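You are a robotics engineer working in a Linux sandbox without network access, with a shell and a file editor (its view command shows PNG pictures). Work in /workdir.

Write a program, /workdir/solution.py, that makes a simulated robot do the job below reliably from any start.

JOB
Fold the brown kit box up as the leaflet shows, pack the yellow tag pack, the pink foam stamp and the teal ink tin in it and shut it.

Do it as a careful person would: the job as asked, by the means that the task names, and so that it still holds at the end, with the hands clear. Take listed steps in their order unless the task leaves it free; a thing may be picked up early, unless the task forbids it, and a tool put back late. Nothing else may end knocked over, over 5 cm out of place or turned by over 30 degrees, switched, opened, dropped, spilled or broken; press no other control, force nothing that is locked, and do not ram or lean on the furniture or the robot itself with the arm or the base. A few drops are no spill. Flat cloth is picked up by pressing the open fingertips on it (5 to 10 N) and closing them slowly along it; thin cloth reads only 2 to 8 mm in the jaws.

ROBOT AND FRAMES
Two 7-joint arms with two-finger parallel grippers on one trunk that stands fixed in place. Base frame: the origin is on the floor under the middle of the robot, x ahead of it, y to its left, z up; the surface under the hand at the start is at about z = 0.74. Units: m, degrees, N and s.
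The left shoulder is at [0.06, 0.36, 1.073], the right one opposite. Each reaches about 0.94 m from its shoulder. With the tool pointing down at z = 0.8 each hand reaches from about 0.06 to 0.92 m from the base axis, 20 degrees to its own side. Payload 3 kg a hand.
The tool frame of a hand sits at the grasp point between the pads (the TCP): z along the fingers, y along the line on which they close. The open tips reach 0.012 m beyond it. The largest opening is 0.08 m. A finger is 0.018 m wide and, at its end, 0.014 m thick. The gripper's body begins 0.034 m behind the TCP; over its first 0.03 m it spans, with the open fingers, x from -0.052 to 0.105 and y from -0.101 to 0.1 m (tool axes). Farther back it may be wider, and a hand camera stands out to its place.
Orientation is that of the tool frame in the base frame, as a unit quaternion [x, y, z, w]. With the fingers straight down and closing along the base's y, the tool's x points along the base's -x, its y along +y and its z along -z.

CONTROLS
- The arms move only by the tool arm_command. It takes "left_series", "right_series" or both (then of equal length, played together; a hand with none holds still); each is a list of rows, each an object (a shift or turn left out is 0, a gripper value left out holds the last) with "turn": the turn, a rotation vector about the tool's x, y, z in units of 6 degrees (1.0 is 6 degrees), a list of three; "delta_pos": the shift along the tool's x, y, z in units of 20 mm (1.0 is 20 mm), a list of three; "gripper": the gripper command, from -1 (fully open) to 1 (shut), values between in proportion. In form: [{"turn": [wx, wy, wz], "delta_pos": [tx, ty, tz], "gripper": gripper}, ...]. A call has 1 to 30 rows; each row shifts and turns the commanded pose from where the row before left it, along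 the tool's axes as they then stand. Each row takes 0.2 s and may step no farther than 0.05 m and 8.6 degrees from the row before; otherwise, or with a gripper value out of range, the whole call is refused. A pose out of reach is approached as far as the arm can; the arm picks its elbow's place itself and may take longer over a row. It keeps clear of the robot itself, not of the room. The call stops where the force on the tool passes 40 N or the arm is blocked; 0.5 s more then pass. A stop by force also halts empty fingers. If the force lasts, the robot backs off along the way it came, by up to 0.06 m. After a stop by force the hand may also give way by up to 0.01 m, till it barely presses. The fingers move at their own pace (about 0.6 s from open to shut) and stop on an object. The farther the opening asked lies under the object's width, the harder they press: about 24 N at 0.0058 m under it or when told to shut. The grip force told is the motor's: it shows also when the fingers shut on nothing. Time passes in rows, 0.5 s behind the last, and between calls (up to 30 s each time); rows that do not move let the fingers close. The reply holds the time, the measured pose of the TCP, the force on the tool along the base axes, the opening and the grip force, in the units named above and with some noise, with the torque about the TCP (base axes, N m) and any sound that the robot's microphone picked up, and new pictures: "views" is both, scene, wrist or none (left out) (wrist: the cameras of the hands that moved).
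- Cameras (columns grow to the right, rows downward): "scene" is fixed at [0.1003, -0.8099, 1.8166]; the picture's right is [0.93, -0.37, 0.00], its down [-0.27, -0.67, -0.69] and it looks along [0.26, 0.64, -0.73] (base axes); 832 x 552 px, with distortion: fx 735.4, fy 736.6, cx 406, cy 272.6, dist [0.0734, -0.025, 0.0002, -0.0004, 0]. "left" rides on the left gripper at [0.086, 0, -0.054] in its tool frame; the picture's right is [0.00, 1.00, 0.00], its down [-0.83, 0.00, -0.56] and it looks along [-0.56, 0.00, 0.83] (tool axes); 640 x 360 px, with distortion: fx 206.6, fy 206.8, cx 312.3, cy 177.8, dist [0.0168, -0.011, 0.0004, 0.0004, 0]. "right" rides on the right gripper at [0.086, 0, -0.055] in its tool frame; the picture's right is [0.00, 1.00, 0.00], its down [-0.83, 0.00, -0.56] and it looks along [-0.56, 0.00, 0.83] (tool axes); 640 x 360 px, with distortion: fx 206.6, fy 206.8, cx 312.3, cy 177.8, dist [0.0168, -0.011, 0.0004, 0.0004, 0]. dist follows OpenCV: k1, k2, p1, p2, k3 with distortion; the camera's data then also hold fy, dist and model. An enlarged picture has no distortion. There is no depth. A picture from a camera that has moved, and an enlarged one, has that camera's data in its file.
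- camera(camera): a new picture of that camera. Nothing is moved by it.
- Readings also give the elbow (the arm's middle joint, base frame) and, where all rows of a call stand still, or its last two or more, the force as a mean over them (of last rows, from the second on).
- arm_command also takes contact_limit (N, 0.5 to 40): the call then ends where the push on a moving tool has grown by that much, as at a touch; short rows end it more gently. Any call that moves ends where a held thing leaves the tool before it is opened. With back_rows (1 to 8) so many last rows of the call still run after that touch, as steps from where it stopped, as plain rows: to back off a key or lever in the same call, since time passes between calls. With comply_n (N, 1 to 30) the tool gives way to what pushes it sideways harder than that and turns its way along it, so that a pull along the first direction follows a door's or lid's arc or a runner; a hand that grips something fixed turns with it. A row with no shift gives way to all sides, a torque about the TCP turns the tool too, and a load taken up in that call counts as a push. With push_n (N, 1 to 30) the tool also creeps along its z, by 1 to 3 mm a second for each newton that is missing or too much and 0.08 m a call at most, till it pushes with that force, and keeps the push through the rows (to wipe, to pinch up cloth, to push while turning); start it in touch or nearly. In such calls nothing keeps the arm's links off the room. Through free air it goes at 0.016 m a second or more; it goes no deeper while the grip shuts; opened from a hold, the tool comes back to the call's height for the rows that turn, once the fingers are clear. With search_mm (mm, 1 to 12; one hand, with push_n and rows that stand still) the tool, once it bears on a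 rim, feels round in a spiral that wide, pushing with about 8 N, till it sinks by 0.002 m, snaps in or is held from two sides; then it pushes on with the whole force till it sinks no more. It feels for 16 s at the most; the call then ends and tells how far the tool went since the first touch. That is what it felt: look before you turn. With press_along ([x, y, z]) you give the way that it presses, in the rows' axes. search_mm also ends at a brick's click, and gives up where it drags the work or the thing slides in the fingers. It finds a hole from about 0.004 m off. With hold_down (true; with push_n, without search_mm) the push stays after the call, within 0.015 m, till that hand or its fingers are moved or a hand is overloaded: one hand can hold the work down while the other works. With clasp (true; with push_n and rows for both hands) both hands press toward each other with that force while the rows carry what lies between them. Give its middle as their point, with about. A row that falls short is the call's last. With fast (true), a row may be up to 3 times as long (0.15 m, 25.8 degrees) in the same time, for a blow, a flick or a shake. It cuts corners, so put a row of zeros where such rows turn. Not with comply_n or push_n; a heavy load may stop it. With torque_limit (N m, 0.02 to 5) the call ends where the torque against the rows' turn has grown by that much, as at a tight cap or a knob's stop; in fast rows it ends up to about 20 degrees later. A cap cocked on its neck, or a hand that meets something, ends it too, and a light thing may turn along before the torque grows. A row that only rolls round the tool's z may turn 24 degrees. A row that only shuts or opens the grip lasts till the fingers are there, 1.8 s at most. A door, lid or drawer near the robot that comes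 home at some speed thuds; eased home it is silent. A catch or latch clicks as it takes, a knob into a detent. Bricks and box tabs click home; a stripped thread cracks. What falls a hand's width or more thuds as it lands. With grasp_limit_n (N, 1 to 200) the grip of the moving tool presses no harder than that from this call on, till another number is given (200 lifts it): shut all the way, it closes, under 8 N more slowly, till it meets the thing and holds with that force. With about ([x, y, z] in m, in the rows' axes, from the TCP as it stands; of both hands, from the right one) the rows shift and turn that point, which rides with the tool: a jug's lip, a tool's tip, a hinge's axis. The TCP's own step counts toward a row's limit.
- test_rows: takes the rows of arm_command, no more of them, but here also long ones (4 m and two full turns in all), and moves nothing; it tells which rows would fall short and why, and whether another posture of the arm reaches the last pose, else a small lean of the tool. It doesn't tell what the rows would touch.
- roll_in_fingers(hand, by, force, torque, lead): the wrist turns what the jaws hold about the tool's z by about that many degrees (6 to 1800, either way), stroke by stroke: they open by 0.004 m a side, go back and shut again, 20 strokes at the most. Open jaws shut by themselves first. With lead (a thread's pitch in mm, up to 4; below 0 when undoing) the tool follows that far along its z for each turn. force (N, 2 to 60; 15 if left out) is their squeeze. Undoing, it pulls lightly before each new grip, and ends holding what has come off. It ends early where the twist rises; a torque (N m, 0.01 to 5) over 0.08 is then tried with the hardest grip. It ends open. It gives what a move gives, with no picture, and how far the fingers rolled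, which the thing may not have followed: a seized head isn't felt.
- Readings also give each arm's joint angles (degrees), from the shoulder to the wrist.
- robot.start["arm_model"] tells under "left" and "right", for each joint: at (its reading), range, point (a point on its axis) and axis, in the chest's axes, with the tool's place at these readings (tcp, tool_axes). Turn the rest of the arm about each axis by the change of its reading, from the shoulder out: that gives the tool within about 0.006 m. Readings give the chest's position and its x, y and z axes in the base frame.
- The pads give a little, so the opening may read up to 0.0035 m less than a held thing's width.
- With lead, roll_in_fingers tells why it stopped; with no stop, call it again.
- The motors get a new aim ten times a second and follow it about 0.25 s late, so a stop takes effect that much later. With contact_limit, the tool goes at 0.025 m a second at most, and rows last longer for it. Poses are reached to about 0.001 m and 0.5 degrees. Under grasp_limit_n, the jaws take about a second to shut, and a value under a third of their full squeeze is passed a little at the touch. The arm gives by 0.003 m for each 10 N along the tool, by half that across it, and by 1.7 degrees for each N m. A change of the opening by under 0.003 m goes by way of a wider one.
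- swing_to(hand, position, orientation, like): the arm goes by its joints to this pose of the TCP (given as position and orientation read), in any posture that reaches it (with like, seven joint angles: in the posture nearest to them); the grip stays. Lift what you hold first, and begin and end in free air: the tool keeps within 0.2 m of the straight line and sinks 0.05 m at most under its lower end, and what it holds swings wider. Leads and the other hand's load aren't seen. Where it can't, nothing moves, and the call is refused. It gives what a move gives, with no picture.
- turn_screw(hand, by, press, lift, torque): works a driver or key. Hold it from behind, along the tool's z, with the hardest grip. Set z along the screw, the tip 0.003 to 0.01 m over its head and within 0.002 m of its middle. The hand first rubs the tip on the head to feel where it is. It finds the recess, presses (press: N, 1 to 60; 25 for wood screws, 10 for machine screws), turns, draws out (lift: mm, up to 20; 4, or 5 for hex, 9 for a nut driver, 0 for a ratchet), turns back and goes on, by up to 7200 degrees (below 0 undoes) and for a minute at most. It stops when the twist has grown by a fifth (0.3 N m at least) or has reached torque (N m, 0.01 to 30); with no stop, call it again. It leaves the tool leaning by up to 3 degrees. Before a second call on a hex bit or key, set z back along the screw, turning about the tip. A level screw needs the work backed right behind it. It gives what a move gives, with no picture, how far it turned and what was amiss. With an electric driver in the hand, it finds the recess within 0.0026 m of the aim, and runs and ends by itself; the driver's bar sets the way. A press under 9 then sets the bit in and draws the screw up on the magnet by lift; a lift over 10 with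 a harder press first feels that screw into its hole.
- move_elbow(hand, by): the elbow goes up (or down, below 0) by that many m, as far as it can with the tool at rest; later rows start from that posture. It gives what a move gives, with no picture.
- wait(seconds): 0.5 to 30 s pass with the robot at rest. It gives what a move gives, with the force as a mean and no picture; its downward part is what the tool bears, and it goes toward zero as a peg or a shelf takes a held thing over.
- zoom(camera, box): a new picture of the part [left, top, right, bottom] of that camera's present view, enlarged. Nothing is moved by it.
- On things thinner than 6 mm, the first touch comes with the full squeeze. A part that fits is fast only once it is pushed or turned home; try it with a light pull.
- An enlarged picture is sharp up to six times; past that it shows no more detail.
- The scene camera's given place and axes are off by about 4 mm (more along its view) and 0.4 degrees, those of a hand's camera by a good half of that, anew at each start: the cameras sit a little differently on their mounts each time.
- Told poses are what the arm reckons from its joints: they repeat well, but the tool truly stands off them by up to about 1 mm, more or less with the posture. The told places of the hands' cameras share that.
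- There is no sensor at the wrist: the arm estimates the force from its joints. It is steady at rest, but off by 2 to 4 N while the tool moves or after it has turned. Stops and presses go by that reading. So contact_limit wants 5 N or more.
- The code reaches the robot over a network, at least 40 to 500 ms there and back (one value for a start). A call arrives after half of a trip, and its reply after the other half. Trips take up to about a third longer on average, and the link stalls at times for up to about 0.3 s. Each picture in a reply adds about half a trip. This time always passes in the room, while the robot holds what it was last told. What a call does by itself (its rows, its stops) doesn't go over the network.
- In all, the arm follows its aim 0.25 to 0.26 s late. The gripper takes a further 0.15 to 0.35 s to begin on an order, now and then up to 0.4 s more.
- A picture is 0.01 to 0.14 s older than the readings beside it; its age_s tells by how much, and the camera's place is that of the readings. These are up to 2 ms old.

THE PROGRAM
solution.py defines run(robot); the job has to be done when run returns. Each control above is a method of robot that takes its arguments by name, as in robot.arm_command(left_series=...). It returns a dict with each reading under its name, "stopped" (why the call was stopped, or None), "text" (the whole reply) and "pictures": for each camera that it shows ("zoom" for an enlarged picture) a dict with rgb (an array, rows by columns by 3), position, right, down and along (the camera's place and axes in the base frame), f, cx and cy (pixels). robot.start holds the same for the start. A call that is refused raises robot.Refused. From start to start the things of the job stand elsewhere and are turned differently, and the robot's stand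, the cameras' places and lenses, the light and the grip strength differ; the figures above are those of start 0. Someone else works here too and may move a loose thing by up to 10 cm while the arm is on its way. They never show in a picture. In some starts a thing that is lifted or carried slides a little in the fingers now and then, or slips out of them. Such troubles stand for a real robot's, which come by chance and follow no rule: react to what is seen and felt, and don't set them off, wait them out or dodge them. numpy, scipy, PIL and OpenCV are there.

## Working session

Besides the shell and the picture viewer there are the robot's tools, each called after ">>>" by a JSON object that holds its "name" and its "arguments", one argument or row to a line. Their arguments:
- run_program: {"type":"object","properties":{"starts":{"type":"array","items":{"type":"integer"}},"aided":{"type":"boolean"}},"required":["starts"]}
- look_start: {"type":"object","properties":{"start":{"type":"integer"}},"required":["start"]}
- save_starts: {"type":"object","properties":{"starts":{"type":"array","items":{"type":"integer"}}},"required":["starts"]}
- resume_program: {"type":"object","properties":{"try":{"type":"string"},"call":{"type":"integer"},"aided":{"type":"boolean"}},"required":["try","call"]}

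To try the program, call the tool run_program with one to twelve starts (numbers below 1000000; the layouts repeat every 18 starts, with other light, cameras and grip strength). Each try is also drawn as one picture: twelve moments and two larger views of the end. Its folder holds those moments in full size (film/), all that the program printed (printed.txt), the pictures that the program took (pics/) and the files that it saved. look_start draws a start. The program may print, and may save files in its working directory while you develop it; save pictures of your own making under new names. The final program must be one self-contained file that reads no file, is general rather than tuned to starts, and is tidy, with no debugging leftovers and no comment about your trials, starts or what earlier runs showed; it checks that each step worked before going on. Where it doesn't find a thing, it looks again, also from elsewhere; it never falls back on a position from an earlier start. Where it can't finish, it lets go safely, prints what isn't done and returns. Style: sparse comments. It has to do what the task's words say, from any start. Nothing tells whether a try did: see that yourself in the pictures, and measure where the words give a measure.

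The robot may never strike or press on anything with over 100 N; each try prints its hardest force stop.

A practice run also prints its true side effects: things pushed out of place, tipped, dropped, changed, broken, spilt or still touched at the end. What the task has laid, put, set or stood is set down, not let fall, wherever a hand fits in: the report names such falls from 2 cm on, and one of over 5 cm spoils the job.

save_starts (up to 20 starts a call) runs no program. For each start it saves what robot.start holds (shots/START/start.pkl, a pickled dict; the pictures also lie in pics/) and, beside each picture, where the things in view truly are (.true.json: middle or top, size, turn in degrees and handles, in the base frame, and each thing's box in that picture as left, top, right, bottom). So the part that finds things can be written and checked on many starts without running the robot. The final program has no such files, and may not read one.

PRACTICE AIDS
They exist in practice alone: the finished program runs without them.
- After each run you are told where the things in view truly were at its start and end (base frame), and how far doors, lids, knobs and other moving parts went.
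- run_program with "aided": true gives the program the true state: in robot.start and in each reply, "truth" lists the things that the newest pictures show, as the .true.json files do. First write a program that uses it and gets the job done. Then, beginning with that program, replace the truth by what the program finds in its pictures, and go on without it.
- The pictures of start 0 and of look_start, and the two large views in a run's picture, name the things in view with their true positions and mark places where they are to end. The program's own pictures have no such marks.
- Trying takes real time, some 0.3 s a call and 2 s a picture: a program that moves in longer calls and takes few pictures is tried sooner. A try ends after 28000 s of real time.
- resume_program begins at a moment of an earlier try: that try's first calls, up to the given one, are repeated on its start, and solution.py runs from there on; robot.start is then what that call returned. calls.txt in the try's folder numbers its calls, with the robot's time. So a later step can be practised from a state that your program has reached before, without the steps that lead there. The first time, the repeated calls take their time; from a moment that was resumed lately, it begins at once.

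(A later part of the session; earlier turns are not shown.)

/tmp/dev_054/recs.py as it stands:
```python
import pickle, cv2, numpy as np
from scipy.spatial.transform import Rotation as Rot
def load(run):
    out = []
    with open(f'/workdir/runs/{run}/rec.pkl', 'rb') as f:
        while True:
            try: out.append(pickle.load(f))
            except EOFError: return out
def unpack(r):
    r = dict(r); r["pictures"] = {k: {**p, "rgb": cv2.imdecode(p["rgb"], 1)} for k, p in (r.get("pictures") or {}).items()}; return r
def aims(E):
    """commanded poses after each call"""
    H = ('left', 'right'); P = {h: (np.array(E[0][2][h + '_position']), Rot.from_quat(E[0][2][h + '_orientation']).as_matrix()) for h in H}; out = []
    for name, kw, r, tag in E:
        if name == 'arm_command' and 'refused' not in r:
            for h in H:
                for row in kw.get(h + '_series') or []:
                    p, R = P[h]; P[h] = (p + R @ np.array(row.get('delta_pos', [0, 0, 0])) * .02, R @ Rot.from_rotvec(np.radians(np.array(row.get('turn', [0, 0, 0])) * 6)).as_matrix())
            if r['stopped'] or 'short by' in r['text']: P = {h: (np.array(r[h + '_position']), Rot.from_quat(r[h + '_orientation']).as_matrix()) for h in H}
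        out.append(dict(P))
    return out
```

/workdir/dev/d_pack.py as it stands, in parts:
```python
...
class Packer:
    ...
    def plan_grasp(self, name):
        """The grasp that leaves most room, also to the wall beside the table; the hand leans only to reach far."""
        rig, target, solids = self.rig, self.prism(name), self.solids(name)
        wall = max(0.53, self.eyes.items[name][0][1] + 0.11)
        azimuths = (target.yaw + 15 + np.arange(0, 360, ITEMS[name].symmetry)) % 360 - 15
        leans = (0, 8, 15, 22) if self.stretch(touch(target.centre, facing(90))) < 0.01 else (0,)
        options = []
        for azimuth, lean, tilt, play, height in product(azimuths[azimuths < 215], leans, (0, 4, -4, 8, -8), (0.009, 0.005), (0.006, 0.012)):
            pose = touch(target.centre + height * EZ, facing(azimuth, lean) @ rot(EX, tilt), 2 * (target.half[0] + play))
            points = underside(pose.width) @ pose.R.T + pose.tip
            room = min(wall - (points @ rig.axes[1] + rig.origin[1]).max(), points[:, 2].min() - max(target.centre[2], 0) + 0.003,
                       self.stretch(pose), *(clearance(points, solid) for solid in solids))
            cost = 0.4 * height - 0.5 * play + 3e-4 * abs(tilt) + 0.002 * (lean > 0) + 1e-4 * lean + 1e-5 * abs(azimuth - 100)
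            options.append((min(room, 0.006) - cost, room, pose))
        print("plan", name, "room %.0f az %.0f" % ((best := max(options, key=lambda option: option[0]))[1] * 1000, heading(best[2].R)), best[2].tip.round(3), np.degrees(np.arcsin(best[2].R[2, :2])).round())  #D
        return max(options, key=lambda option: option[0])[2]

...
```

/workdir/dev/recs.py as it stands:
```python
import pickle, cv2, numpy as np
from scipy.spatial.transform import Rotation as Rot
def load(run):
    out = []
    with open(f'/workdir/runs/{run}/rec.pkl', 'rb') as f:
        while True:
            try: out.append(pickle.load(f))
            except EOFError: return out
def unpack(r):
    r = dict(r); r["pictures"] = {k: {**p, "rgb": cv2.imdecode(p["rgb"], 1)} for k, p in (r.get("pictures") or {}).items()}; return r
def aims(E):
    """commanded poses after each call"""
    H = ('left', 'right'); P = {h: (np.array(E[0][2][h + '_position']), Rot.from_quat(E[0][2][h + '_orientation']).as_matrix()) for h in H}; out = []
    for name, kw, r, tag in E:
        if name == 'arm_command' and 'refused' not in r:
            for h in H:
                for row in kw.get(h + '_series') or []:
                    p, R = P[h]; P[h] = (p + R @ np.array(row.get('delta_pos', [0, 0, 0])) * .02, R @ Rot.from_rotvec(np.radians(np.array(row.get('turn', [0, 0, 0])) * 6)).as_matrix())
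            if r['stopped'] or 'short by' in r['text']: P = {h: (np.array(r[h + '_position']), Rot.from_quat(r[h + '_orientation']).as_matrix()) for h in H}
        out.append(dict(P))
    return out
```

```bash
cd /workdir/dev; cat c_steps.py
```

```text
# ---------------------------------------------------------------- folding

def fingertip(hand, side, point, lean, roll, outer=False, back=0.0, twist=0):
    """The open hand with the low edge of its +X (side 1) or -X finger on a point."""
    spot = (HALF_FINGER, SIDE[hand] * side * (OPEN / 2 + FINGER * outer), -back)
    return touch(point, outward(hand, lean, roll, twist), OPEN, spot)


def behind_wall(hand, side, hinge, length, y, angle, roll, lean, inset=0.002, below=0.008):
    """The outer finger's pad behind a side wall or wing that stands at this angle."""
    s, c = sincos(angle)
    r, back = (length - inset, below) if angle + roll <= 90 else (length - 0.011, 0)
    return fingertip(hand, side, (side * (hinge + r * c + HALF * s), y, HALF + r * s - HALF * c), lean, side * roll, back=back)


def scoop(pad):
    """The way of a pad that presses on an overhanging edge and lifts it to 45 degrees."""
    return [pad(angle, roll, inset=inset, below=below) for angle, roll, below, inset in
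            ((0, 8, .003, .005), (5, 15, .004, .005), (10, 20, .005, .004), (20, 20, .007, .003), (30, 20, .008, .002), (45, 20, .008, .002))]


def pinch(hand, side, y, z=0.03, width=None, lean=12, out=0.0):
    return touch((side * (SIDE_X + out), y, z), outward(hand, lean), width)


def ear_pose(hand, side, angle, gap=0.0, out=0.0):
    """Shut fingers behind an ear of the hand's own end."""
    s, c = sincos(angle)
    along, normal = np.array([-side * s, SIDE[hand] * c]), np.array([side * c, SIDE[hand] * s])
    clear = FINGER * abs(normal[0]) + HALF_FINGER * abs(normal[1]) + HALF + gap
    x, y = np.array([side * (SIDE_X + out), SIDE[hand] * EAR_Y]) + 0.045 * along + clear * normal
    return touch((x, y, 0.028), outward(hand, 15 if hand == "left" else 20), 0.0)


def fork(x, y, z, roll, width, spot):
    """The left hand closing along Y."""
    return touch((x, y, z), rot(EX, -roll) @ facing(180), width, spot)


def behind_end(x, hinge_y, length, angle, gap=0.0, deep=0.009, inset=0.011):
    """The shut right hand behind a panel that points to -Y when it lies flat."""
    s, c = sincos(angle)
    r, back = (length + gap, deep) if angle <= 65 else (length - inset, 0)
    return touch((x, hinge_y - r * c - HALF * s, HALF + r * s - HALF * c), outward("right", 25), 0.0, (-HALF_FINGER, 0, -back))


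def on_lid(lid, x, r, depth, wall=90):
    """The point r along the lid from its hinge and `depth` toward its inside."""
    s, c = sincos(lid + wall - 90)
    hinge = np.array([x, BACK_Y - WALL * sincos(wall)[1], HALF + WALL * sincos(wall)[0]])
    return hinge + r * np.array([0, s, c]) + depth * np.array([0, c, -s])


def on_wing(angle):
    s, c = sincos(angle)
    return WING_X + 0.027 * c + HALF * s, 0.027 * s - HALF * c


def vee(lid, wing, r=0.114, wall=90, roll=None, x=None):
    """The open right hand: one fingertip on the lid, the other on the far wing."""
    wing_x, depth = on_wing(wing)
    s, c = sincos(lid + wall - 90)
    inward = np.array([0, c, -s])
    roll = np.degrees(np.arcsin((depth + 0.0027) / OPEN)) if roll is None else roll
    R = facing(-90, np.clip(82 - lid, 18, 48)) @ rot(EX, -roll)
    off = HALF + HALF_FINGER * abs(inward @ R[:, 0]) + FINGER * max(0, inward @ R[:, 1])
    return touch(on_lid(lid, wing_x - OPEN * sincos(roll)[1] if x is None else x, r, -off, wall), R, OPEN, (0, OPEN / 2, 0))


def poke(lid, wing, out=0.0):
    """The shut left hand with a corner of its tips on the near wing."""
    R = facing(170, 23)
    x, depth = on_wing(wing)
    corner = max(((a, b, 0) for a in (-HALF_FINGER, HALF_FINGER) for b in (-FINGER, FINGER)), key=lambda spot: R[0] @ spot)
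    return touch(on_lid(lid, -x - out, 0.122, depth), R, 0.0, corner)


def on_flap(lid, flap):
    """The shut left hand on the flap's outside, no lower than just over the front wall."""
    s, c = sincos(flap - 90)
    root, point = on_lid(lid, -0.035, LID + HALF, 0), on_lid(lid, -0.035, LID + HALF - 0.038 * s, 0.038 * c)
    point = root + (point - root) * min(1, (root[2] - 0.0675) / (root[2] - point[2]))
    return touch(point, outward("left", 27), 0.0, (-HALF_FINGER, 0, 0))


class Folder:
    """The leaflet's steps. Each starts with the hands above the box and leaves them free."""

    def __init__(self, rig, eyes):
        self.rig, self.eyes, self.go = rig, eyes, rig.go

    def farness(self):
        return np.clip((self.rig.origin[0] - 0.46) / 0.18, 0, 1)

    def hold_side(self, hand, side, y, lean):
        """Pinch a side wall and press the box on the board by it."""
        def at(z, width, out=0.0):
            return {hand: pinch(hand, side, y, z, width, lean, out)}
        self.go(**at(0.09, 0.05, 0.006))
        self.rig.settle(hand)
        self.go(**at(0.03, 0.05, 0.006))
        self.go(hold=3, **at(0.03, 0.0))
        self.go(step=0.004, **at(0.026, None))
        log(self.rig, "held %s" % self.rig.width(hand), "Ls Rs")  #D
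        if not 0.0012 < self.rig.width(hand) < 0.006:
            raise Hitch("the side wall is not between the fingers")

    def let_go(self, hand, width=0.03):
        self.rig.release(hand, width)
        self.go(**{hand: above(self.rig.aimed(hand), 0.07)})

    def shove(self, distance):
        """Push the flat blank toward the robot, away from the leaflet and out over the board's edge."""
        R = facing(180, 11)

        def both(dx, z):
            return {"left": touch((FRONT_HALF + dx, 0.156, z), R, 0.0, (HALF_FINGER, 0, 0)),
                    "right": touch((WING_X + WING + dx, -0.254, z), R, 0.0, (HALF_FINGER, 0, 0))}
        self.go(**both(0.007, 0.1))
        self.rig.settle("left")
        self.go(**both(0.007, 0.008))
        self.go(step=0.002, hold=1, **both(0.007, 0.0005))
        self.go(step=0.008, **both(-distance, 0.0005))
        log(self.rig, "pushed", "")  #D
        self.go(**both(0.007 - distance, 0.1))
        self.rig.origin = self.rig.origin - distance * self.rig.axes[:, 0]

    def far_side(self):
        """Pressing the overhanging edge tips the far edge up for the other hand."""
        far = self.farness()
        lean, roll = 8 + 8 * far, 20 - 6 * far

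        def pad(angle, roll, **where):
            return behind_wall("left", 1, SIDE_X, SIDE_LENGTH, 0.04, angle, roll, 15 + 10 * far, **where)
        press = fingertip("right", -1, (-0.138, -0.04, -0.007), lean, -6.2, outer=True)
        ready = pad(14, roll - 5, inset=-0.010, below=0.009)
        self.go(left=[above(ready, 0.06), above(ready, 0.008)], right=[above(press, 0.06), above(press, 0.016)])
        self.go(left=ready, right=press, step=0.002, hold=1)
        log(self.rig, "seesaw", "Ls Rs")  #D
        self.go(left=pad(14, roll - 5, inset=0.003, below=0.009), step=0.003)
        self.go(right=fingertip("right", 1, (-0.044, -0.04, -0.007), lean, 2), step=0.002, turn=1.5, hold=1)
        log(self.rig, "hold", "Ls Rs")  #D
        self.go(left=[pad(a, roll, inset=0.003) for a in arc(14, 45)], step=0.004, turn=3)
        self.go(left=[pad(a, np.interp(a, (45, 100), (roll, 20))) for a in arc(45, 156)], step=0.01)
        log(self.rig, "top", "Ls Rs")  #D
        self.rig.wait(5)
        self.go(left=[pad(a, 20) for a in arc(156, 80, 12)], step=0.02)

    def near_side(self):
        def pad(angle, roll, **where):
            return behind_wall("right", -1, SIDE_X, SIDE_LENGTH, -0.06, angle, roll, 8 + 8 * self.farness(), **where)
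        pin = fingertip("left", -1, (0.022, 0.058, -0.009), 18, -12, outer=True, twist=-10)
        ready = pad(0, 8, inset=-0.008, below=0.003)
        self.go(left=[above(pin, 0.08), above(pin, 0.015)], right=[above(ready, 0.06), above(ready, 0.008)])
        self.go(left=pin, right=ready, step=0.002, hold=1)
        log(self.rig, "pin", "Ls Rs")  #D
        self.go(right=scoop(pad), step=0.003, turn=3)
        log(self.rig, "45", "Ls Rs")  #D
        self.go(right=[pad(a, 20) for a in arc(45, 156)], step=0.01)
        log(self.rig, "top", "Ls Rs")  #D
        self.rig.wait(5)
        self.go(right=[pad(a, 20) for a in arc(156, 80, 12)], step=0.02)

    def ear(self, hand, side, top, out=0.0):
        """Bend an ear well past square, so that it springs back to square."""
        ready = ear_pose(hand, side, -35, gap=0.005)
        self.go(**{hand: [above(ready, 0.06), ready]})
        self.go(step=0.012, **{hand: [ear_pose(hand, side, a, out=out * max(0, a - 90) / (top - 90)) for a in arc(-35, top, 10)]})
        log(self.rig, "top", "Lfe Rfe" if hand == "left" else "Lbe Rbe")  #D
        self.rig.wait(4)
        back = [ear_pose(hand, side, a) for a in arc(top, 70, 15)]
        self.go(step=0.02, **{hand: back + [above(back[-1], 0.06)]})

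    def front_ears(self):
        self.hold_side("right", 1, -0.04, 12)
        if self.eyes.angle["near front ear"] < 70:
            self.ear("left", -1, 145, out=0.005)
        if self.eyes.angle["far front ear"] < 70:
            self.ear("left", 1, 145)
        self.let_go("right")

    def front_wall(self):
        """Raise the front wall, roll its top and the inner wall over the ears and click the tabs home."""
        angle = self.eyes.angle

        def astride(y, z, roll, width=0.044):
            return fork(-0.05, y, z, roll, width, (0, 0.022, 0))
        self.hold_side("right", 1, -0.04, 12)
        if angle["wall top"] + angle["inner wall"] < 60:
            self.roll_over(angle["front wall"] + (angle["wall top"] + angle["inner wall"]) / 2)
        else:
            self.right_curl(angle["front wall"])
        log(self.rig, "over", "Lfe Rfe Fw Wt Iw")  #D
        self.go(left=[astride(*at) for at in ((.0865, .046, 18), (.0855, .040, 15), (.085, .034, 12), (.085, .028, 8),
                                             (.085, .022, 4), (.085, .016, 0), (.1, .014, 0))], step=0.003, turn=3)
        log(self.rig, "down", "Lfe Rfe Fw Wt Iw")  #D
        self.latch()
        self.rig.release("left", 0.024)
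        self.go(left=[fork(-0.05, 0.078, 0.07, 0, None, (0, 0, 0)), fork(-0.04, 0.14, 0.09, 0, None, (0, 0, 0))])
        self.let_go("right")

    def roll_over(self, start):
        """Stand the straight strip of front wall and inner wall up and bend it over the ears."""
        def behind(x, angle, gap=0.0):
            s, c = sincos(angle)
            r, back = (FRONT_CHAIN + gap, 0.013) if angle <= 68 else (FRONT_CHAIN - 0.013, 0)
            return fork(x, FRONT_Y + r * c + HALF * s, HALF + r * s - HALF * c, 22, 0.0, (0, -FINGER, -back))

        def under(gap):
            return fork(0.06, 0.199 + gap, 0.046, 22, 0.0, (0, -FINGER, -0.013))

        def over(angle):
            s, c = sincos(angle)
            r = 0.05 - 0.006 * angle / 62
            return fork(-0.05, FRONT_Y - r * s + HALF * c, HALF + WALL + r * c + HALF * s, 20, 0.044, (0, -0.022 - FINGER, 0))
        self.go(left=above(under(0.018), 0.08))
        self.rig.settle("left")
        if start < 25:
            self.go(left=under(0.016), right=pinch("right", 1, -0.04, 0.068, lean=19), step=0.01)
            log(self.rig, "lifted", "Fw Wt Iw")  #D
            self.go(left=under(-0.002), step=0.004)
            self.go(left=behind(0.06, 23, -0.002), right=pinch("right", 1, -0.04, 0.026), step=0.004, hold=1, contact_limit=28)
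            log(self.rig, "lowered", "Fw Wt Iw")  #D
        else:
            self.go(left=[under(0.016), behind(0.06, 23, -0.002)], step=0.02)
        self.go(left=[behind(0.06, a) for a in arc(23, 70, 5)], step=0.01)
        self.go(left=[behind(-0.05, a) for a in (70, *arc(70, 90, 5))], step=0.02)
        self.go(left=over(0), hold=3)
        self.go(left=[over(a) for a in arc(0, 62, 6)] + [fork(-0.05, 0.0875, 0.054, 20, 0.044, (0, 0.022, 0))], step=0.008)

    def right_curl(self, start):
        """Stand up a front wall whose inner wall is already bent over."""
        def behind(angle, gap=0.0, width=OPEN):
            s, c = sincos(angle)
            r = WALL + 0.002 + gap
            return fork(-0.05, FRONT_Y + r * c + 0.003 * s, HALF + r * s, 20, width, (0, width / 2, -0.009))
        start = min(start, 65)
        self.go(left=[above(behind(start, 0.015), 0.06), behind(start, 0.015)])
        self.go(left=[behind(a) for a in (start, *arc(start, 90))], step=0.006)
        self.go(left=[behind(90, width=width) for width in arc(OPEN, 0.044, 0.004)], hold=2)

    def latch(self):
        """Squeeze the two walls together and press on their top; rocking lifts the tabs on their way over the base."""
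        rig = self.rig

        def squeeze(roll, z=0.0135, width=0.0):
            return fork(-0.05, 0.0782, z, roll, width, (0, 0, 0))
        rig.heard = ""
        for _ in range(3):
            self.go(left=squeeze(-2), hold=5, grasp_limit_n=200)
            log(rig, "squeeze %s %s" % (rig.width("left"), rig.heard), "Fw Wt Iw")  #D
            if rig.width("left") < 0.005:
                raise Hitch("the front wall is not between the fingers")
            for _ in range(5):
                if rig.width("left") > 0.0105:
                    self.go(left=[squeeze(6)] * 3 + [squeeze(-1)], turn=2, hold=1)
                    log(rig, "rock %s %s" % (rig.width("left"), rig.heard), "Fw Wt Iw")  #D
            self.go(left=squeeze(0), hold=3, grasp_limit_n=7)
            self.go(left=squeeze(0, 0.001), step=0.002, hold=4)
            log(rig, "palm %s %s" % (rig.width("left"), rig.heard), "Fw Wt Iw")  #D
            self.go(left=squeeze(0, 0.008), hold=3, grasp_limit_n=200)
            log(rig, "firm %s %s" % (rig.width("left"), rig.heard), "Fw Wt Iw")  #D
            if "click" in rig.heard:
                return
            self.go(left=squeeze(0, width=0.02), hold=3)

    def back_ears(self):
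        self.hold_side("left", 1, 0.05, 15)
        if self.eyes.angle["near back ear"] < 75:
            self.ear("right", -1, 158)
        if self.eyes.angle["far back ear"] < 75:
            self.ear("right", 1, 160)
        self.let_go("left")

    def carry(self, hand, side, origin, yaw):
        """Slide the box to a place on the board by a side wall."""
        self.hold_side(hand, side, *((0.05, 15) if hand == "left" else (-0.04, 12)))
        held = self.rig.measured(hand)
        self.go(**{hand: above(held, 0.001)})
        self.rig.origin, self.rig.axes = origin, rot(EZ, yaw)
        self.go(step=0.015, turn=2, **{hand: [above(held, 0.001), held]})
        self.let_go(hand)

    def far_wing(self):
        roll = 20 - 4 * self.farness()

        def pad(angle, roll, **where):
            return behind_wall("right", 1, WING_X, WING, -0.26, angle, roll, 18, **where)

        def press(z, roll):
            return fingertip("left", -1, (-0.130, -0.198, z), 6, roll, outer=True, twist=30)
        ready = pad(16, roll - 5, inset=-0.010, below=0.009)
        self.go(left=above(press(-0.008, -6.2), 0.11), right=above(ready, 0.08))
        for hand in HANDS:
            self.rig.settle(hand)
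        self.go(left=above(press(-0.008, -6.2), 0.016), right=above(ready, 0.008))
        self.go(left=press(-0.008, -6.2), right=ready, step=0.002, hold=1)
        log(self.rig, "seesaw", "Lid Lw Rw")  #D
        self.go(right=pad(16, roll - 5, inset=0.003, below=0.009), step=0.003)
        self.go(left=press(-0.004, 2), step=0.002, turn=1.5, hold=1)
        log(self.rig, "hold", "Lid Lw Rw")  #D
        self.go(right=[pad(a, roll, inset=0.003) for a in arc(16, 45)], step=0.004, turn=3)
        self.go(right=[pad(a, roll) for a in arc(45, 102)], step=0.01)
        log(self.rig, "top", "Lid Lw Rw")  #D
        self.rig.wait(4)
        self.go(right=[pad(a, roll) for a in arc(102, 48, 12)], step=0.02)

    def pin_lid(self):
        pin = fingertip("right", -1, (0.0, -0.283, -0.010), 22, -8, outer=True, twist=-15)
        self.go(right=above(pin, 0.07))
        self.rig.settle("right")
        self.go(right=above(pin, 0.015))
        self.go(right=pin, step=0.002, hold=1)
        log(self.rig, "pin", "Lid Lw Rw")  #D

    def near_wing(self):
        def pad(angle, roll, lean=2, **where):
            return behind_wall("left", -1, WING_X, WING, -0.192, angle, roll, lean, **where)
        ready = pad(0, 8, inset=-0.008, below=0.003)
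        self.pin_lid()
        self.go(left=[above(ready, 0.10), above(ready, 0.008)])
        self.go(left=[ready] + scoop(pad), step=0.003, turn=3)
        log(self.rig, "45", "Lid Lw Rw")  #D
        self.go(left=[pad(a, 20, 10) for a in arc(45, 106)], step=0.01)
        log(self.rig, "top", "Lid Lw Rw")  #D
        self.rig.wait(4)
        self.go(left=[pad(a, 20, 7) for a in arc(106, 48, 12)], step=0.02)

    def start_flap(self):
        """Lift the lid by its near wing to get under the flap."""
        def on_near_wing(z, width, roll=0):
            return touch((-WING_X, -0.2, z), outward("left", 7, roll), width)

        def behind(angle, gap=0.0):
            return behind_end(-0.052, FLAP_Y, FLAP, angle, gap)
        self.pin_lid()
        self.go(left=[on_near_wing(0.10, 0.07), on_near_wing(0.007, 0.07)])
        self.go(left=on_near_wing(0.007, 0.0), hold=3)
        log(self.rig, "pinched %s" % self.rig.width("left"), "Lid Rw Fl")  #D
        pin = self.rig.aimed("right")
        self.rig.ease("right")
        self.go(right=[above(pin, 0.02), moved(pin, 0, -0.05, 0.03, width=0.0), above(behind(20, 0.02), 0.01)])
        self.go(left=on_near_wing(0.03, None), right=behind(20, 0.02), step=0.006)
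        self.go(right=behind(20, 0.002), step=0.004)
        log(self.rig, "under", "Lid Rw Fl")  #D
        self.go(left=on_near_wing(-0.003, None, 3), right=behind(20, -0.002), step=0.003, hold=1)
        log(self.rig, "lowered", "Lid Rw Fl")  #D
        self.go(right=[behind(a, -0.002) for a in arc(20, 60, 5)] + [behind(a) for a in arc(60, 88, 5)], step=0.005)
        self.go(right=[behind(a) for a in arc(88, 66, 10)] + [behind(40, 0.012)], step=0.01)
        self.let_go("left", 0.06)

    def crease_flap(self):
        def behind(angle, gap=0.0):
            return behind_end(-0.052, FLAP_Y, FLAP, angle, gap)
        self.hold_side("left", -1, 0.05, 15)
        self.go(right=[above(behind(35, 0.014), 0.06), behind(35, 0.014)])
        self.go(right=[behind(a) for a in arc(35, 160)], step=0.008)
        log(self.rig, "top", "Lid Fl")  #D
        self.rig.wait(4)
        self.go(right=[behind(a) for a in arc(150, 75, 12)] + [behind(50, 0.015)], step=0.02)
        self.let_go("left")

    def back_wall(self):
        """Tip the box to get under the lid's end, then raise the lid and with it the back wall."""
        def behind(angle, gap=-0.001):
            return behind_end(-0.083, BACK_Y, WALL + LID + HALF, angle, gap, 0.013, 0.013)

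        def bend(lid, wall=90):
            return touch(on_lid(lid, -0.083, 0.141, -HALF, wall), outward("right", 25), 0.0, (-HALF_FINGER, 0, 0))
        self.hold_side("left", -1, 0.05, 15)
        self.go(right=[above(behind(6.5, 0.035), 0.08), above(behind(6.5, 0.035), 0.02), behind(6.5, 0.018)])
        self.go(left=pinch("left", -1, 0.05, 0.05, lean=21), step=0.006, turn=2)
        self.go(right=behind(6.5, 0.002), step=0.004)
        log(self.rig, "under", "Bw Lid")  #D
        self.go(left=pinch("left", -1, 0.05, 0.024, lean=15), right=behind(7), step=0.003, turn=1.5, hold=1, contact_limit=28)
        log(self.rig, "lowered", "Bw Lid")  #D
        self.go(right=[behind(a) for a in arc(7, 90, 4)] + [bend(a) for a in arc(0, 27, 5)], step=0.015)
        log(self.rig, "top", "Bw Lid Lbe Rbe")  #D
        self.rig.wait(4)
        self.go(right=[bend(np.interp(a, (50, 90), (8, 27)), a) for a in arc(90, 30, 8)], step=0.03)
        self.let_go("left")

    def shut(self):
        """Squeeze the wings inward while the lid comes down, tuck the flap in and press the lid home."""
        rig = self.rig

        def on_front(z):
            return touch((-0.05, 0.083, z), outward("left", 18), 0.0, (HALF_FINGER, 0, 0))

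        def raising(wall):
            return vee(np.interp(wall, (50, 90), (8, 20)), 35, np.interp(wall, (60, 90), (0.122, 0.114)), wall)

        def pressing(lid, r=0.105):
            return vee(lid, 90, r, roll=-5, x=0.02)

        def squeezing(stations):
            return {"left": [poke(*at) for at in stations], "right": [vee(*at) for at in stations]}
        self.go(left=[on_front(0.08), on_front(0.064)], right=[moved(raising(25), 0, -0.02, 0.1), raising(25)], hold=1)
        self.go(left=on_front(0.046), step=0.003)
        stage(rig, "shut1", Bw=90, Lid=30)  #D
        self.go(right=[raising(a) for a in arc(25, 90, 8)] + [vee(a, 35) for a in (26, 32, 37)], step=0.025)
        log(rig, "up", "Bw Lid Lw Rw")  #D
        rig.wait(3)
        self.go(right=[vee(a, 35) for a in (32, 27)], step=0.012)
        self.go(left=on_front(0.062), step=0.003)
        self.go(left=[on_front(0.066), touch((-0.14, 0.06, 0.10), rot(EZ, 160) @ rot(EY, 12) @ rot(EZ, -160) @ facing(140), 0.0),
                      poke(27, 35, 0.02), poke(27, 35)])
        stage(rig, "shut2", Lw=105, Rw=105)  #D
        self.go(**squeezing([(27, wing) for wing in arc(35, 113, 8)]))
        log(rig, "squeezed", "Bw Lid Lw Rw")  #D
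        stage(rig, "shut3", Lid=45)  #D
        self.go(step=0.01, **squeezing([(lid, 113) for lid in arc(27, 58, 2)]))
        log(rig, "58", "Bw Lid Lw Rw")  #D
        stage(rig, "rel", Lid=58, Lw=90, Rw=90)  #D
        way = squeezing([(58, wing) for wing in arc(113, 65, 10)])
        self.go(left=way["left"] + [poke(58, 65, 0.02)], right=way["right"] + [pressing(58, 0.114)])
        log(rig, "rel", "Bw Lid Lw Rw")  #D
        stage(rig, "ramp")  #D
        rig.settle("right")
        self.go(left=[touch((-0.135, 0.06, 0.10), facing(130, 6), 0.0), touch((-0.10, 0.115, 0.09), facing(95, 12), 0.0),
                      moved(on_flap(66, 90), dy=0.03)], right=[pressing(58, 0.114), pressing(62, 0.11), pressing(66)])
        self.eyes.follow(self.eyes.look("left"), {**SHUT, "lid": 66})
        log(rig, "followed " + pose_error(self.eyes), "Bw Lid Lw Rw Fl")  #D
        stage(rig, "tuck", Lid=66, Fl=104)  #D
        self.go(left=moved(on_flap(66, 90), dy=0.008), right=pressing(66))
        self.go(left=on_flap(66, 106), step=0.004)
        log(rig, "tuck", "Lid Lw Rw Fl")  #D
        self.go(left=[on_flap(a, 106) for a in arc(66, 77, 1.5)], right=[pressing(a + 1) for a in arc(66, 77, 1.5)], step=0.01)
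        log(rig, "77", "Lid Lw Rw Fl")  #D
        tucked = rig.aimed("left")
        self.go(left=[moved(tucked, dy=0.02), moved(tucked, dy=0.06, dz=0.04)])
        stage(rig, "home", Lid=85)  #D
        self.go(right=[pressing(a) for a in arc(79, 93, 2)], step=0.01, hold=15)
        log(rig, "home", "Bw Lid Lw Rw Fl")  #D
        self.go(right=above(rig.aimed("right"), 0.02), step=0.004)
```

```bash
cd /workdir/dev; grep -n -E "plan|again|pack|board|item" ../runs/057_start3/log.txt | head -30; grep -n -E "plan|again|board" ../runs/055_start2/log.txt | head; cat calls.py lg.sh
```

```text
3:board [-181.    0.    0.] 0.0 0.35 0.438
67:plan yellow tag pack room 9 az 95 [0.118 0.352 0.006] [0. 0.]
68:again sc0.64 err1,1,0,-2 [ 4. -1.  0.]
69:plan yellow tag pack room 9 az 93 [0.122 0.351 0.006] [0. 0.]
70:again sc0.48 err-1,-0,0,-2 [-2. -1.  0.]
71:pack: stopped in row 5 (left hand): the force on the tool changed by as much as was asked; the commanded pose now lies on the row's line, as far along as the tool got
72:item yellow tag pack sc0.48 err2,-1,0,-3 [123. 350.   0.]
73:245 == pack sup0.71 err0.5,0.3,0.0 Fl:91~97 t=428 Lbe=92 Rbe=91 Bw=42 Lid=11 Lw=51 Rw=56 Fl=91 d[0,0,1] 0 sw0,40
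74:plan yellow tag pack room 9 az 92 [0.123 0.35  0.006] [0. 0.]
75:again sc0.65 err1,0,0,-2 [-1.  1.  0.]
76:plan yellow tag pack room 9 az 93 [0.122 0.351 0.006] [0. 0.]
77:again sc0.50 err1,0,0,-2 [0. 0. 0.]
78:pack: stopped in row 5 (left hand): the force on the tool changed by as much as was asked; the commanded pose now lies on the row's line, as far along as the tool got
79:item yellow tag pack sc0.47 err1,-0,0,-3 [122. 350.   0.]
80:263 == pack sup0.67 err0.6,0.7,0.1 Fl:91~97 t=448 Lbe=92 Rbe=91 Bw=42 Lid=11 Lw=51 Rw=56 Fl=91 d[-1,-1,1] 0 sw0,40
81:plan yellow tag pack room 9 az 92 [0.122 0.35  0.006] [0. 0.]
82:again sc0.66 err1,1,0,-2 [0. 1. 0.]
83:plan yellow tag pack room 9 az 93 [0.122 0.351 0.006] [0. 0.]
84:again sc0.53 err0,-0,0,-2 [-1. -1.  0.]
85:pack: stopped in row 5 (left hand): the force on the tool changed by as much as was asked; the commanded pose now lies on the row's line, as far along as the tool got
86:item yellow tag pack sc0.48 err1,-0,0,-3 [122. 350.   0.]
87:281 == pack sup0.66 err0.5,0.5,0.1 Fl:91~97 t=468 Lbe=92 Rbe=91 Bw=42 Lid=11 Lw=51 Rw=56 Fl=91 d[0,-1,1] 0 sw0,40
88:plan yellow tag pack room 9 az 92 [0.122 0.35  0.006] [0. 0.]
89:again sc0.64 err1,1,0,-2 [0. 1. 0.]
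90:plan yellow tag pack room 9 az 93 [0.122 0.351 0.006] [0. 0.]
91:again sc0.50 err-1,-0,0,-2 [-2. -1.  0.]
92:pack: stopped in row 5 (left hand): the force on the tool changed by as much as was asked; the commanded pose now lies on the row's line, as far along as the tool got
93:item yellow tag pack sc0.48 err2,-1,0,-2 [122. 350.   0.]
94:299 == pack sup0.74 err0.8,0.6,0.0 Fl:91~97 t=488 Lbe=92 Rbe=91 Bw=42 Lid=11 Lw=51 Rw=56 Fl=91 d[-1,-1,1] 0 sw0,40
95:plan yellow tag pack room 9 az 93 [0.122 0.35  0.006] [0. 0.]
3:board [-180.    0.    0.] 0.0 0.349
66:plan yellow tag pack room 0 az 53 [0.187 0.29  0.006]
67:again sc0.57 err0,3,-1 [2. 2. 0.]
68:plan yellow tag pack room 2 az 53 [0.189 0.292 0.006]
69:again sc0.57 err1,3,-3 [ 1. -0.  0.]
73:plan pink foam stamp room 7 az 93 [-0.09   0.379  0.006]
74:again sc0.81 err-2,1,1 [-6. -1.  0.]
75:plan pink foam stamp room 23 az 93 [-0.096  0.378  0.006]
76:again sc0.86 err-2,2,1 [0. 1. 0.]
80:plan teal ink tin room 73 az 97 [-0.014  0.417  0.006]
from recs import *
import sys
E=load(sys.argv[1]); T={}; names=sys.argv[4:] or ['brown kit box']
for i,(n,kw,r,tag) in enumerate(E):
    now={t['name']:t for t in r.get('truth') or []}
    if int(sys.argv[2])<=i<=int(sys.argv[3]) and 'left_position' in r:
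        o=[i,n[:4],len(kw.get('left_series') or kw.get('right_series') or []),'t%.0f'%r['time']]
        for h in ('left','right'):
            if h+'_series' in kw or kw.get('hand')==h: o+=[h[0],(np.array(r[h+'_position'])*1000).round().astype(int).tolist(),np.round(r[h+'_force']).astype(int).tolist(),r[h+'_width']]
        o.append((r['stopped'] or '')[:30])
        for k in names:
            t=now.get(k) or now.get('brown kit box '+k)
            if t: o.append((t['now'],) if 'now' in t else (np.round(np.array(t['centre'])*1000).astype(int).tolist(),t['yaw'],t.get('tilt')))
        print(*o)
#!/bin/bash
# unusual lines of the logs
for d in "$@"; do echo "--- $d"; grep -E "MISS|^[a-zA-Z ]*: |Hitch|Error|followed|== (begin|shut)" /workdir/runs/$d/log.txt | sed -E 's/ \(the readings.*//; s/; the commanded.*//; s/ (l\[|t=).*//' | cut -c1-150; grep -E " == " /workdir/runs/$d/log.txt | sed -E 's/^[0-9]+ == //; s/ sup.*//' | uniq -c | awk '$1>1{printf "%s %s%s x%d; ", $2,$3,$4,$1}'; grep -oE "sup0\.[0-9]+" /workdir/runs/$d/log.txt | sort | head -2 | tr '\n' ' '; echo; done
```

```bash
cd /workdir/dev; export OMP_NUM_THREADS=1; python3 calls.py 057_start3 222 242 "yellow tag pack"; echo; grep -n -E "== (back wall|pack)" ../runs/055_start2/log.txt | head -3
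```

```text
222 arm_ 3 t403 l [466, -28, 787] [0, -1, 1] 0.0297  ([660, 283, 755], 99.0, 0)
223 arm_ 2 t404 l [466, -28, 857] [0, 0, 0] 0.0297  ([660, 283, 755], 99.0, 0)
224 arm_ 1 t405 l [467, -28, 857] [0, 0, 1] 0.0297 r [492, -331, 868] [-2, 0, -2] 0.0  ([660, 283, 755], 99.0, 0)
225 arm_ 5 t408 l [545, 36, 918] [1, -1, 0] 0.0801 r [568, -375, 959] [1, -1, -2] 0.0801  ([660, 283, 755], 99.0, 0)
228 arm_ 1 t409 l [545, 36, 918] [0, -1, 0] 0.0801  ([660, 283, 755], 99.0, 0)
229 arm_ 1 t410 l [555, 36, 918] [0, -1, 1] 0.0801  ([660, 283, 755], 99.0, 0)
230 arm_ 1 t411 l [555, 36, 918] [0, -2, 1] 0.0661  ([660, 283, 755], 99.0, 0)
231 swin 0 t412 l [574, 280, 894] [0, -3, 0] 0.0661  ([660, 283, 755], 99.0, 0)
232 arm_ 5 t414 l [658, 284, 864] [1, -1, 0] 0.0661  ([660, 283, 755], 99.0, 0)
234 arm_ 5 t416 l [661, 283, 789] [1, -1, 1] 0.0661  ([660, 283, 755], 99.0, 0)
236 arm_ 5 t418 l [661, 284, 776] [0, 0, 1] 0.0661 stopped in row 5 (left hand):  ([660, 283, 755], 99.0, 0)
237 arm_ 4 t420 l [661, 284, 838] [-1, 0, 1] 0.0661  ([660, 283, 755], 99.0, 0)
238 arm_ 3 t421 l [573, 278, 837] [0, -1, 0] 0.0661  ([660, 283, 755], 99.0, 0)
239 arm_ 1 t421 l [573, 278, 843] [0, -1, 0] 0.0661 r [568, -376, 959] [0, -1, -4] 0.0801  ([660, 283, 755], 99.0, 0)
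240 arm_ 8 t424 l [545, 35, 918] [0, -1, -1] 0.0801 r [570, -375, 958] [-1, 0, -2] 0.0801  ([660, 283, 755], 99.0, 0)

65:235 == back wall sup0.63 err-0.3,1.7,0.2 Fl:92~100 t=422 Lbe=92 Rbe=90 Bw=42 Lid=11 Lw=52 Rw=55 Fl=92 d[1,-2,1] -0 sw-6,37
72:256 == pack sup0.67 err-0.5,1.8,0.3 Fl:92~100 t=451 Lbe=92 Rbe=90 Bw=42 Lid=11 Lw=52 Rw=55 Fl=92 d[1,-2,1] -0 sw-1,37
79:277 == pack sup0.65 err-0.4,2.0,0.3 Fl:92~100 t=482 Lbe=92 Rbe=90 Bw=42 Lid=11 Lw=52 Rw=55 Fl=92 d[0,-2,1] -0 sw0,37
```

```bash
cd /workdir/dev; sed -i 's/azimuths = (target.yaw + 15 + np/azimuths = (target.yaw + 105 + np/' d_pack.py; cut -c1-200 ../runs/057_start17/log.txt; cut -c1-200 ../runs/057_start5/log.txt | sed -n 1,22p; cat vlib.py vb.py
```

```text
elbow right 18 36 [-66.  36.  79.]
6 == begin sup0.89 err0.0,0.4,-0.0  t=10 d[0,0,1] -0 sw5,35
board [-179.    0.    0.] 0.0 0.348 0.439
10 pushed l[18,157,2]F[1,2,1] r[61,-254,2]F[-1,-1,0] d[-80,-4,2] -0 sw-4,18
15 == shove sup0.89 err0.2,0.2,0.0  t=26 d[0,-1,2] -0 sw3,33
17 seesaw l[113,29,19]F[0,1,-3] r[-85,-31,4]F[-2,1,17] Ls=0 Rs=-6 d[-1,-1,7] -0 sw15,25
19 hold l[102,31,16]F[5,2,-4] r[-85,-30,4]F[-11,-1,25] Ls=12 Rs=0 d[-1,0,1] -0 sw15,29
21 top l[21,32,44]F[2,2,13] r[-84,-30,4]F[-10,-1,24] Ls=141 Rs=0 d[-1,0,1] -0 sw14,29
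28 == far side sup0.86 err0.2,0.2,-0.1  t=55 Ls=84 Lfe=-10 Lbe=-10 d[0,0,2] 0 sw3,33
30 pin l[72,41,14]F[-2,2,17] r[-113,-50,4]F[-4,2,1] Ls=84 Rs=-0 d[0,0,1] 0 sw14,26
31 45 l[73,41,14]F[3,1,14] r[-92,-50,44]F[-10,-1,0] Ls=84 Rs=37 d[2,-1,1] 0 sw14,21
32 top l[73,41,14]F[2,0,14] r[-19,-51,40]F[-9,2,18] Ls=84 Rs=144 d[3,-1,1] 0 sw14,22
39 == near side sup0.77 err0.5,0.4,-0.1 Rs:86~69 Rfe:-13~-7 Rbe:-13~-6 t=82 Ls=84 Rs=86 Lfe=-10 Rfe=-13 Lbe=-10 Rbe=-13 d[-1,-1,1] -0 sw3,30
41 pin l[71,41,14]F[0,2,17] r[-112,-52,7]F[-6,2,13] Ls=84 Rs=85 d[-1,-1,1] -0 sw14,21
42 45 l[71,41,14]F[-1,3,16] r[-88,-51,42]F[-4,3,0] Ls=84 Rs=86 d[0,-1,1] -0 sw14,18
43 top l[72,41,14]F[-2,2,15] r[-19,-52,38]F[-11,2,16] Ls=84 Rs=148 d[0,-1,1] -0 sw14,19
elbow right 29 34 [-70.  34.  83.]
51 == near side sup0.73 err0.2,0.2,-0.1 Rs:90~59 Rbe:-26~-6 t=111 Ls=84 Rs=90 Lfe=-10 Rfe=-26 Lbe=-10 Rbe=-26 d[-1,0,1] 0 sw3,34
53 pin l[71,40,13]F[-1,0,18] r[-112,-52,7]F[-3,1,11] Ls=84 Rs=90 d[-1,0,1] 0 sw14,24
54 45 l[72,40,13]F[0,0,16] r[-88,-51,43]F[-4,4,0] Ls=84 Rs=91 d[0,0,1] 0 sw14,21
55 top l[72,40,14]F[0,-1,16] r[-18,-52,37]F[-8,3,11] Ls=84 Rs=151 d[0,0,1] 0 sw14,23
62 == near side sup0.71 err0.2,0.6,-0.1 Rs:91~59 Rfe:-28~-22 Rbe:-28~-5 t=138 Ls=84 Rs=91 Lfe=-10 Rfe=-28 Lbe=-10 Rbe=-28 d[0,0,1] 0 sw3,30
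64 pin l[71,42,13]F[-2,2,15] r[-112,-52,6]F[-4,1,12] Ls=84 Rs=92 d[0,0,1] 0 sw13,21
65 45 l[71,42,13]F[-1,2,17] r[-88,-52,42]F[-3,2,1] Ls=84 Rs=91 d[0,0,1] 0 sw13,17
66 top l[71,42,13]F[-1,2,15] r[-18,-53,36]F[-8,2,10] Ls=84 Rs=152 d[0,0,1] 0 sw13,19
elbow right 26 34 [-70.  34.  82.]
74 == near side sup0.75 err0.1,0.3,0.0 Rs:92~61 Rfe:-31~-23 Rbe:-31~-6 t=166 Ls=84 Rs=92 Lfe=-10 Rfe=-31 Lbe=-10 Rbe=-31 d[0,0,1] -0 sw3,34
Giving up: near side did not stay up. Not done: sides up, front ears in, front wall up and latched, back ears in, wings and flap up, back wall up, packing, shutting the lid.
elbow right 18 34 [-65.  36.  74.]
6 == begin sup0.88 err-1.8,1.6,0.0  t=10 d[2,-2,1] -0 sw6,34
board [-179.    0.    0.] 0.0 0.347 0.436
10 pushed l[18,156,3]F[0,1,-1] r[61,-254,3]F[0,-1,-1] d[-79,-7,2] -0 sw-5,19
15 == shove sup0.91 err-1.7,1.4,-0.0  t=27 d[2,-1,2] 0 sw4,31
17 seesaw l[113,30,19]F[2,-4,-1] r[-85,-31,4]F[4,0,10] Ls=0 Rs=-5 d[2,-1,7] 0 sw16,20
19 hold l[103,32,16]F[9,-1,-5] r[-85,-31,4]F[-8,-1,18] Ls=14 Rs=0 d[1,0,1] 0 sw16,26
21 top l[21,32,44]F[6,-1,12] r[-85,-31,4]F[-6,-1,18] Ls=142 Rs=0 d[1,0,1] 0 sw15,26
28 == far side sup0.86 err-1.4,1.4,-0.1  t=56 Ls=85 Lfe=-12 Lbe=-12 d[1,-2,1] 0 sw4,31
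30 pin l[72,41,13]F[0,-1,15] r[-113,-50,4]F[0,0,-6] Ls=85 Rs=-0 d[1,-2,1] 0 sw12,19
31 45 l[74,41,13]F[3,-2,16] r[-89,-49,44]F[1,0,-5] Ls=85 Rs=-0 d[5,-2,1] 1 sw12,19
32 top l[74,41,13]F[3,-2,16] r[-16,-51,35]F[0,0,-4] Ls=85 Rs=-0 d[5,-2,1] 1 sw12,20
elbow right 26 34 [-74.  35.  81.]
40 == near side sup0.85 err-1.6,1.8,0.1  t=84 Ls=85 Lfe=-12 Lbe=-12 d[1,-2,2] 0 sw4,34
42 pin l[72,41,14]F[0,-1,15] r[-113,-52,3]F[0,0,-4] Ls=85 Rs=-0 d[1,-2,1] 0 sw11,24
43 45 l[73,41,14]F[3,-1,14] r[-91,-51,43]F[-7,-2,-3] Ls=85 Rs=38 d[4,-1,1] 0 sw11,24
44 top l[74,41,14]F[4,-3,14] r[-19,-52,40]F[-5,0,11] Ls=85 Rs=143 d[4,-2,1] 0 sw11,24
51 == near side sup0.86 err-1.8,1.5,-0.1  t=111 Ls=85 Rs=86 Lfe=-12 Rfe=-14 Lbe=-12 Rbe=-14 d[2,-1,1] 1 sw4,31
55 held 0.0025 l[27,110,161]F[2,-3,0] r[92,-40,30]F[-2,0,4] Ls=90 Rs=85 d[1,-1,1] -0 sw4,39
63 == carry sup0.85 err-1.9,1.5,-0.1  t=126 Ls=85 Rs=85 Lfe=-12 Rfe=-14 Lbe=-12 Rbe=-14 d[2,-2,1] 0 sw4,30
67 held 0.0025 l[8,110,161]F[3,-4,-3] r[92,-40,30]F[-1,-1,4] Ls=90 Rs=85 d[2,-2,1] 0 sw4,39
69 top l[-56,53,28]F[4,-2,-1] r[93,-40,30]F[0,1,4] Lfe=-12 Rfe=148 d[2,-2,1] 0 sw9,39
"""vision bench helpers"""
import os, sys, pickle, json, glob, time
from recs import load, unpack
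src = "".join(open('/workdir/dev/' + f).read() for f in ("a_base.py", "b_card.py", "c_steps.py", "d_pack.py", "f_eyes.py", "aid.py"))
exec(compile(src, "all", "exec"))
def true_state(T):
    A = true_angles(T); b = T['brown kit box']; st = np.array([*b['centre'][:2], (b['yaw'] % 360) - 180] + [A.get(MINE[h], 0) for h in HINGES], float)
    name = {v: k for k, v in SHORT.items()}; ref = {}
    for i, h in enumerate(HINGES):
        t = T.get('brown kit box ' + name[MINE[h]]); p = PANELS[h]
        if t is None or 'ear' in h or 'wing' in h: continue
        ref[i + 1] = (p.outward * p.crease, np.array(t['pivot']))
    def err(x):
        F = fold_up(np.r_[x, st[3:]]); return np.concatenate([(F[k][0] @ a + F[k][1] - b_)[:2] for k, (a, b_) in ref.items()] + [x[:2] - st[:2], [(x[2] - st[2]) * .001]])
    st[:3] = least_squares(err, st[:3]).x
    return st
def surveys(run):
    E = load(run); out = []; T = {}; R = {}
    for i, (n, kw, r, tag) in enumerate(E):
        R.update(r)
        for t in r.get('truth') or []: T[t['name']] = t
        if r.get('pictures'): out.append((i, tag, unpack(dict(R)), dict(T)))
    return out
def views_of(r, mounts, hands=HANDS, o=(.6, 0, .746)): return [View(r['pictures'][h], h, r[h + '_width'], mounts, np.array(o)) for h in hands if h in r['pictures']]
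def draw(view, state, match=None, z=2):
    im = cv2.resize(view.rgb.clip(0, 255).astype(np.uint8), None, fx=z, fy=z, interpolation=cv2.INTER_CUBIC); F = fold_up(state)
    im[cv2.resize(view.free.astype(np.uint8), None, fx=z, fy=z) == 0] //= 2
    P = lambda p: tuple(np.int32((np.array(p) + .5) * z * 16 - 8).tolist())
    for part, (R, t) in zip(PANELS.values(), F):
        uv = view.project(np.pad(part.outline, ((0, 0), (0, 1))) @ R.T + t).clip(-3000, 3000)
        for a, b in zip(uv, np.roll(uv, -1, 0)): cv2.line(im, P(a), P(b), (0, 160, 255), 1, cv2.LINE_AA, 4)
    if match is not None and len(match[0]):
        index, points, across, target, _, w = match; Rs, ts = map(np.array, zip(*F)); px = view.project(np.einsum("nij,nj->ni", Rs[index], points) + ts[index])
        e = target - (px * across).sum(1)
        for p, a, d, ww in zip(px, across, e, w): cv2.circle(im, P(p + a * d * (ww > 0)), 24, (255, 255, 0) if ww == 0 else (0, 255, 0) if abs(d) < 1.2 else (255, 0, 0), -1, cv2.LINE_AA, 4)
    return im
def save(ims, cols=1, path='/tmp/s.png'):
    ims = list(ims) + [ims[0] * 0] * (-len(ims) % cols)
    cv2.imwrite(path, np.vstack([np.hstack(ims[i:i + cols]) for i in range(0, len(ims), cols)])[..., ::-1])
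def shot(n):
    S = pickle.load(open(f'/workdir/shots/{n}/start.pkl', 'rb')); T = {}
    for f in glob.glob(f'/workdir/shots/{n}/pics/*.true.json'):
        for t in json.load(open(f))['things']: T[t['name']] = t
    return S, T
FLAT = np.r_[.02, .02, 5, np.full(14, .5)]

class R0:
    def __init__(s): s.origin = np.array([.62, 0, BOARD_Z]); s.axes = np.eye(3)
from vlib import *
import os, re
OUT = {"far side": [{"far side": 85, "far front ear": -12, "far back ear": -12}], "near side": [{"near side": 85, "near front ear": -12, "near back ear": -12}], "front ears": [{"far front ear": 86, "near front ear": 86}],
       "front wall": [LATCHED, {"front wall": 46, "wall top": 54, "inner wall": 58}], "back ears": [{"far back ear": 90, "near back ear": 90}], "far wing": [{"far wing": 54}], "near wing": [{"near wing": 54}],
       "flap1": [{"flap": 41}], "flap2": [{"flap": 90}], "back wall": [{"back wall": 42, "lid": 11}], "shut": [SHUT, {"back wall": 70, "lid": 40}], "pack": [{"back wall": 42, "lid": 11}]}
ORDER = list(OUT)
for run in sys.argv[1:]:
    S = surveys(run); rig = R0(); eyes = Eyes(rig); rig.robot = type('x', (), {'T': {}})()
    V = views_of(S[0][2], eyes.mounts); eyes.find_blank(V, .2); eyes.find_blank(V + views_of(S[1][2], eyes.mounts), 0); rig.robot.T = S[1][3]; print('==', run, pose_error(eyes)); prev = None
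    for i, tag, r, T in S[2:]:
        if tag is None: continue
        rig.robot.T = T; V = views_of(r, eyes.mounts, o=rig.origin); t0 = time.time()
        if tag == 'ramp':
            eyes.follow(V, {**SHUT, 'lid': 66}); print(i, tag, pose_error(eyes))
        elif tag in ('pack', 'park'):
            if r['left_width'] > .052 and os.environ.get('H'):
                seen = eyes.find_items(V); k = min(ITEMS, key=lambda k: np.linalg.norm(np.subtract(T[k]['centre'], r['left_position']))); print('   hover %.2f' % r['left_position'][2], k[:4], item_error(eyes, k) if k in seen else eyes.scores)
            continue
        elif len(V) == 2:
            out = OUT.get(tag[:-1], [])
            if tag in ('carry>', 'shove>'): eyes.adopt(np.r_[true_state(T)[:3] + (.004, -.004, 2), eyes.state()[3:]])
            o = ''
            if prev and out and tag != 'pack>':   # as if the step had failed
                keep = eyes.state(); eyes.locate(prev[0], out, (0,)); rig.robot.T = prev[1]; o = '   || failed: ' + re.sub(' err.*? ', ' ', pose_error(eyes)); eyes.adopt(keep); rig.robot.T = T
            ok = eyes.locate(V, out)
            if tag == 'front wall>' and eyes.angle['front wall'] > 75: print('   ', pose_error(eyes)); eyes.fixed = LATCHED; eyes.locate(V)
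            if tag == 'pack>': seen = eyes.find_items(V[:1]); o = ' ' + ' '.join(k[0] + ':' + item_error(eyes, k) for k in seen)
            print(i, tag, '' if ok else 'NOT FOUND', pose_error(eyes), o); prev = V, T
        if os.environ.get('SHOW') == str(i): save([draw(v, eyes.state(), mm) for v, mm in zip(V, DBG)])
```

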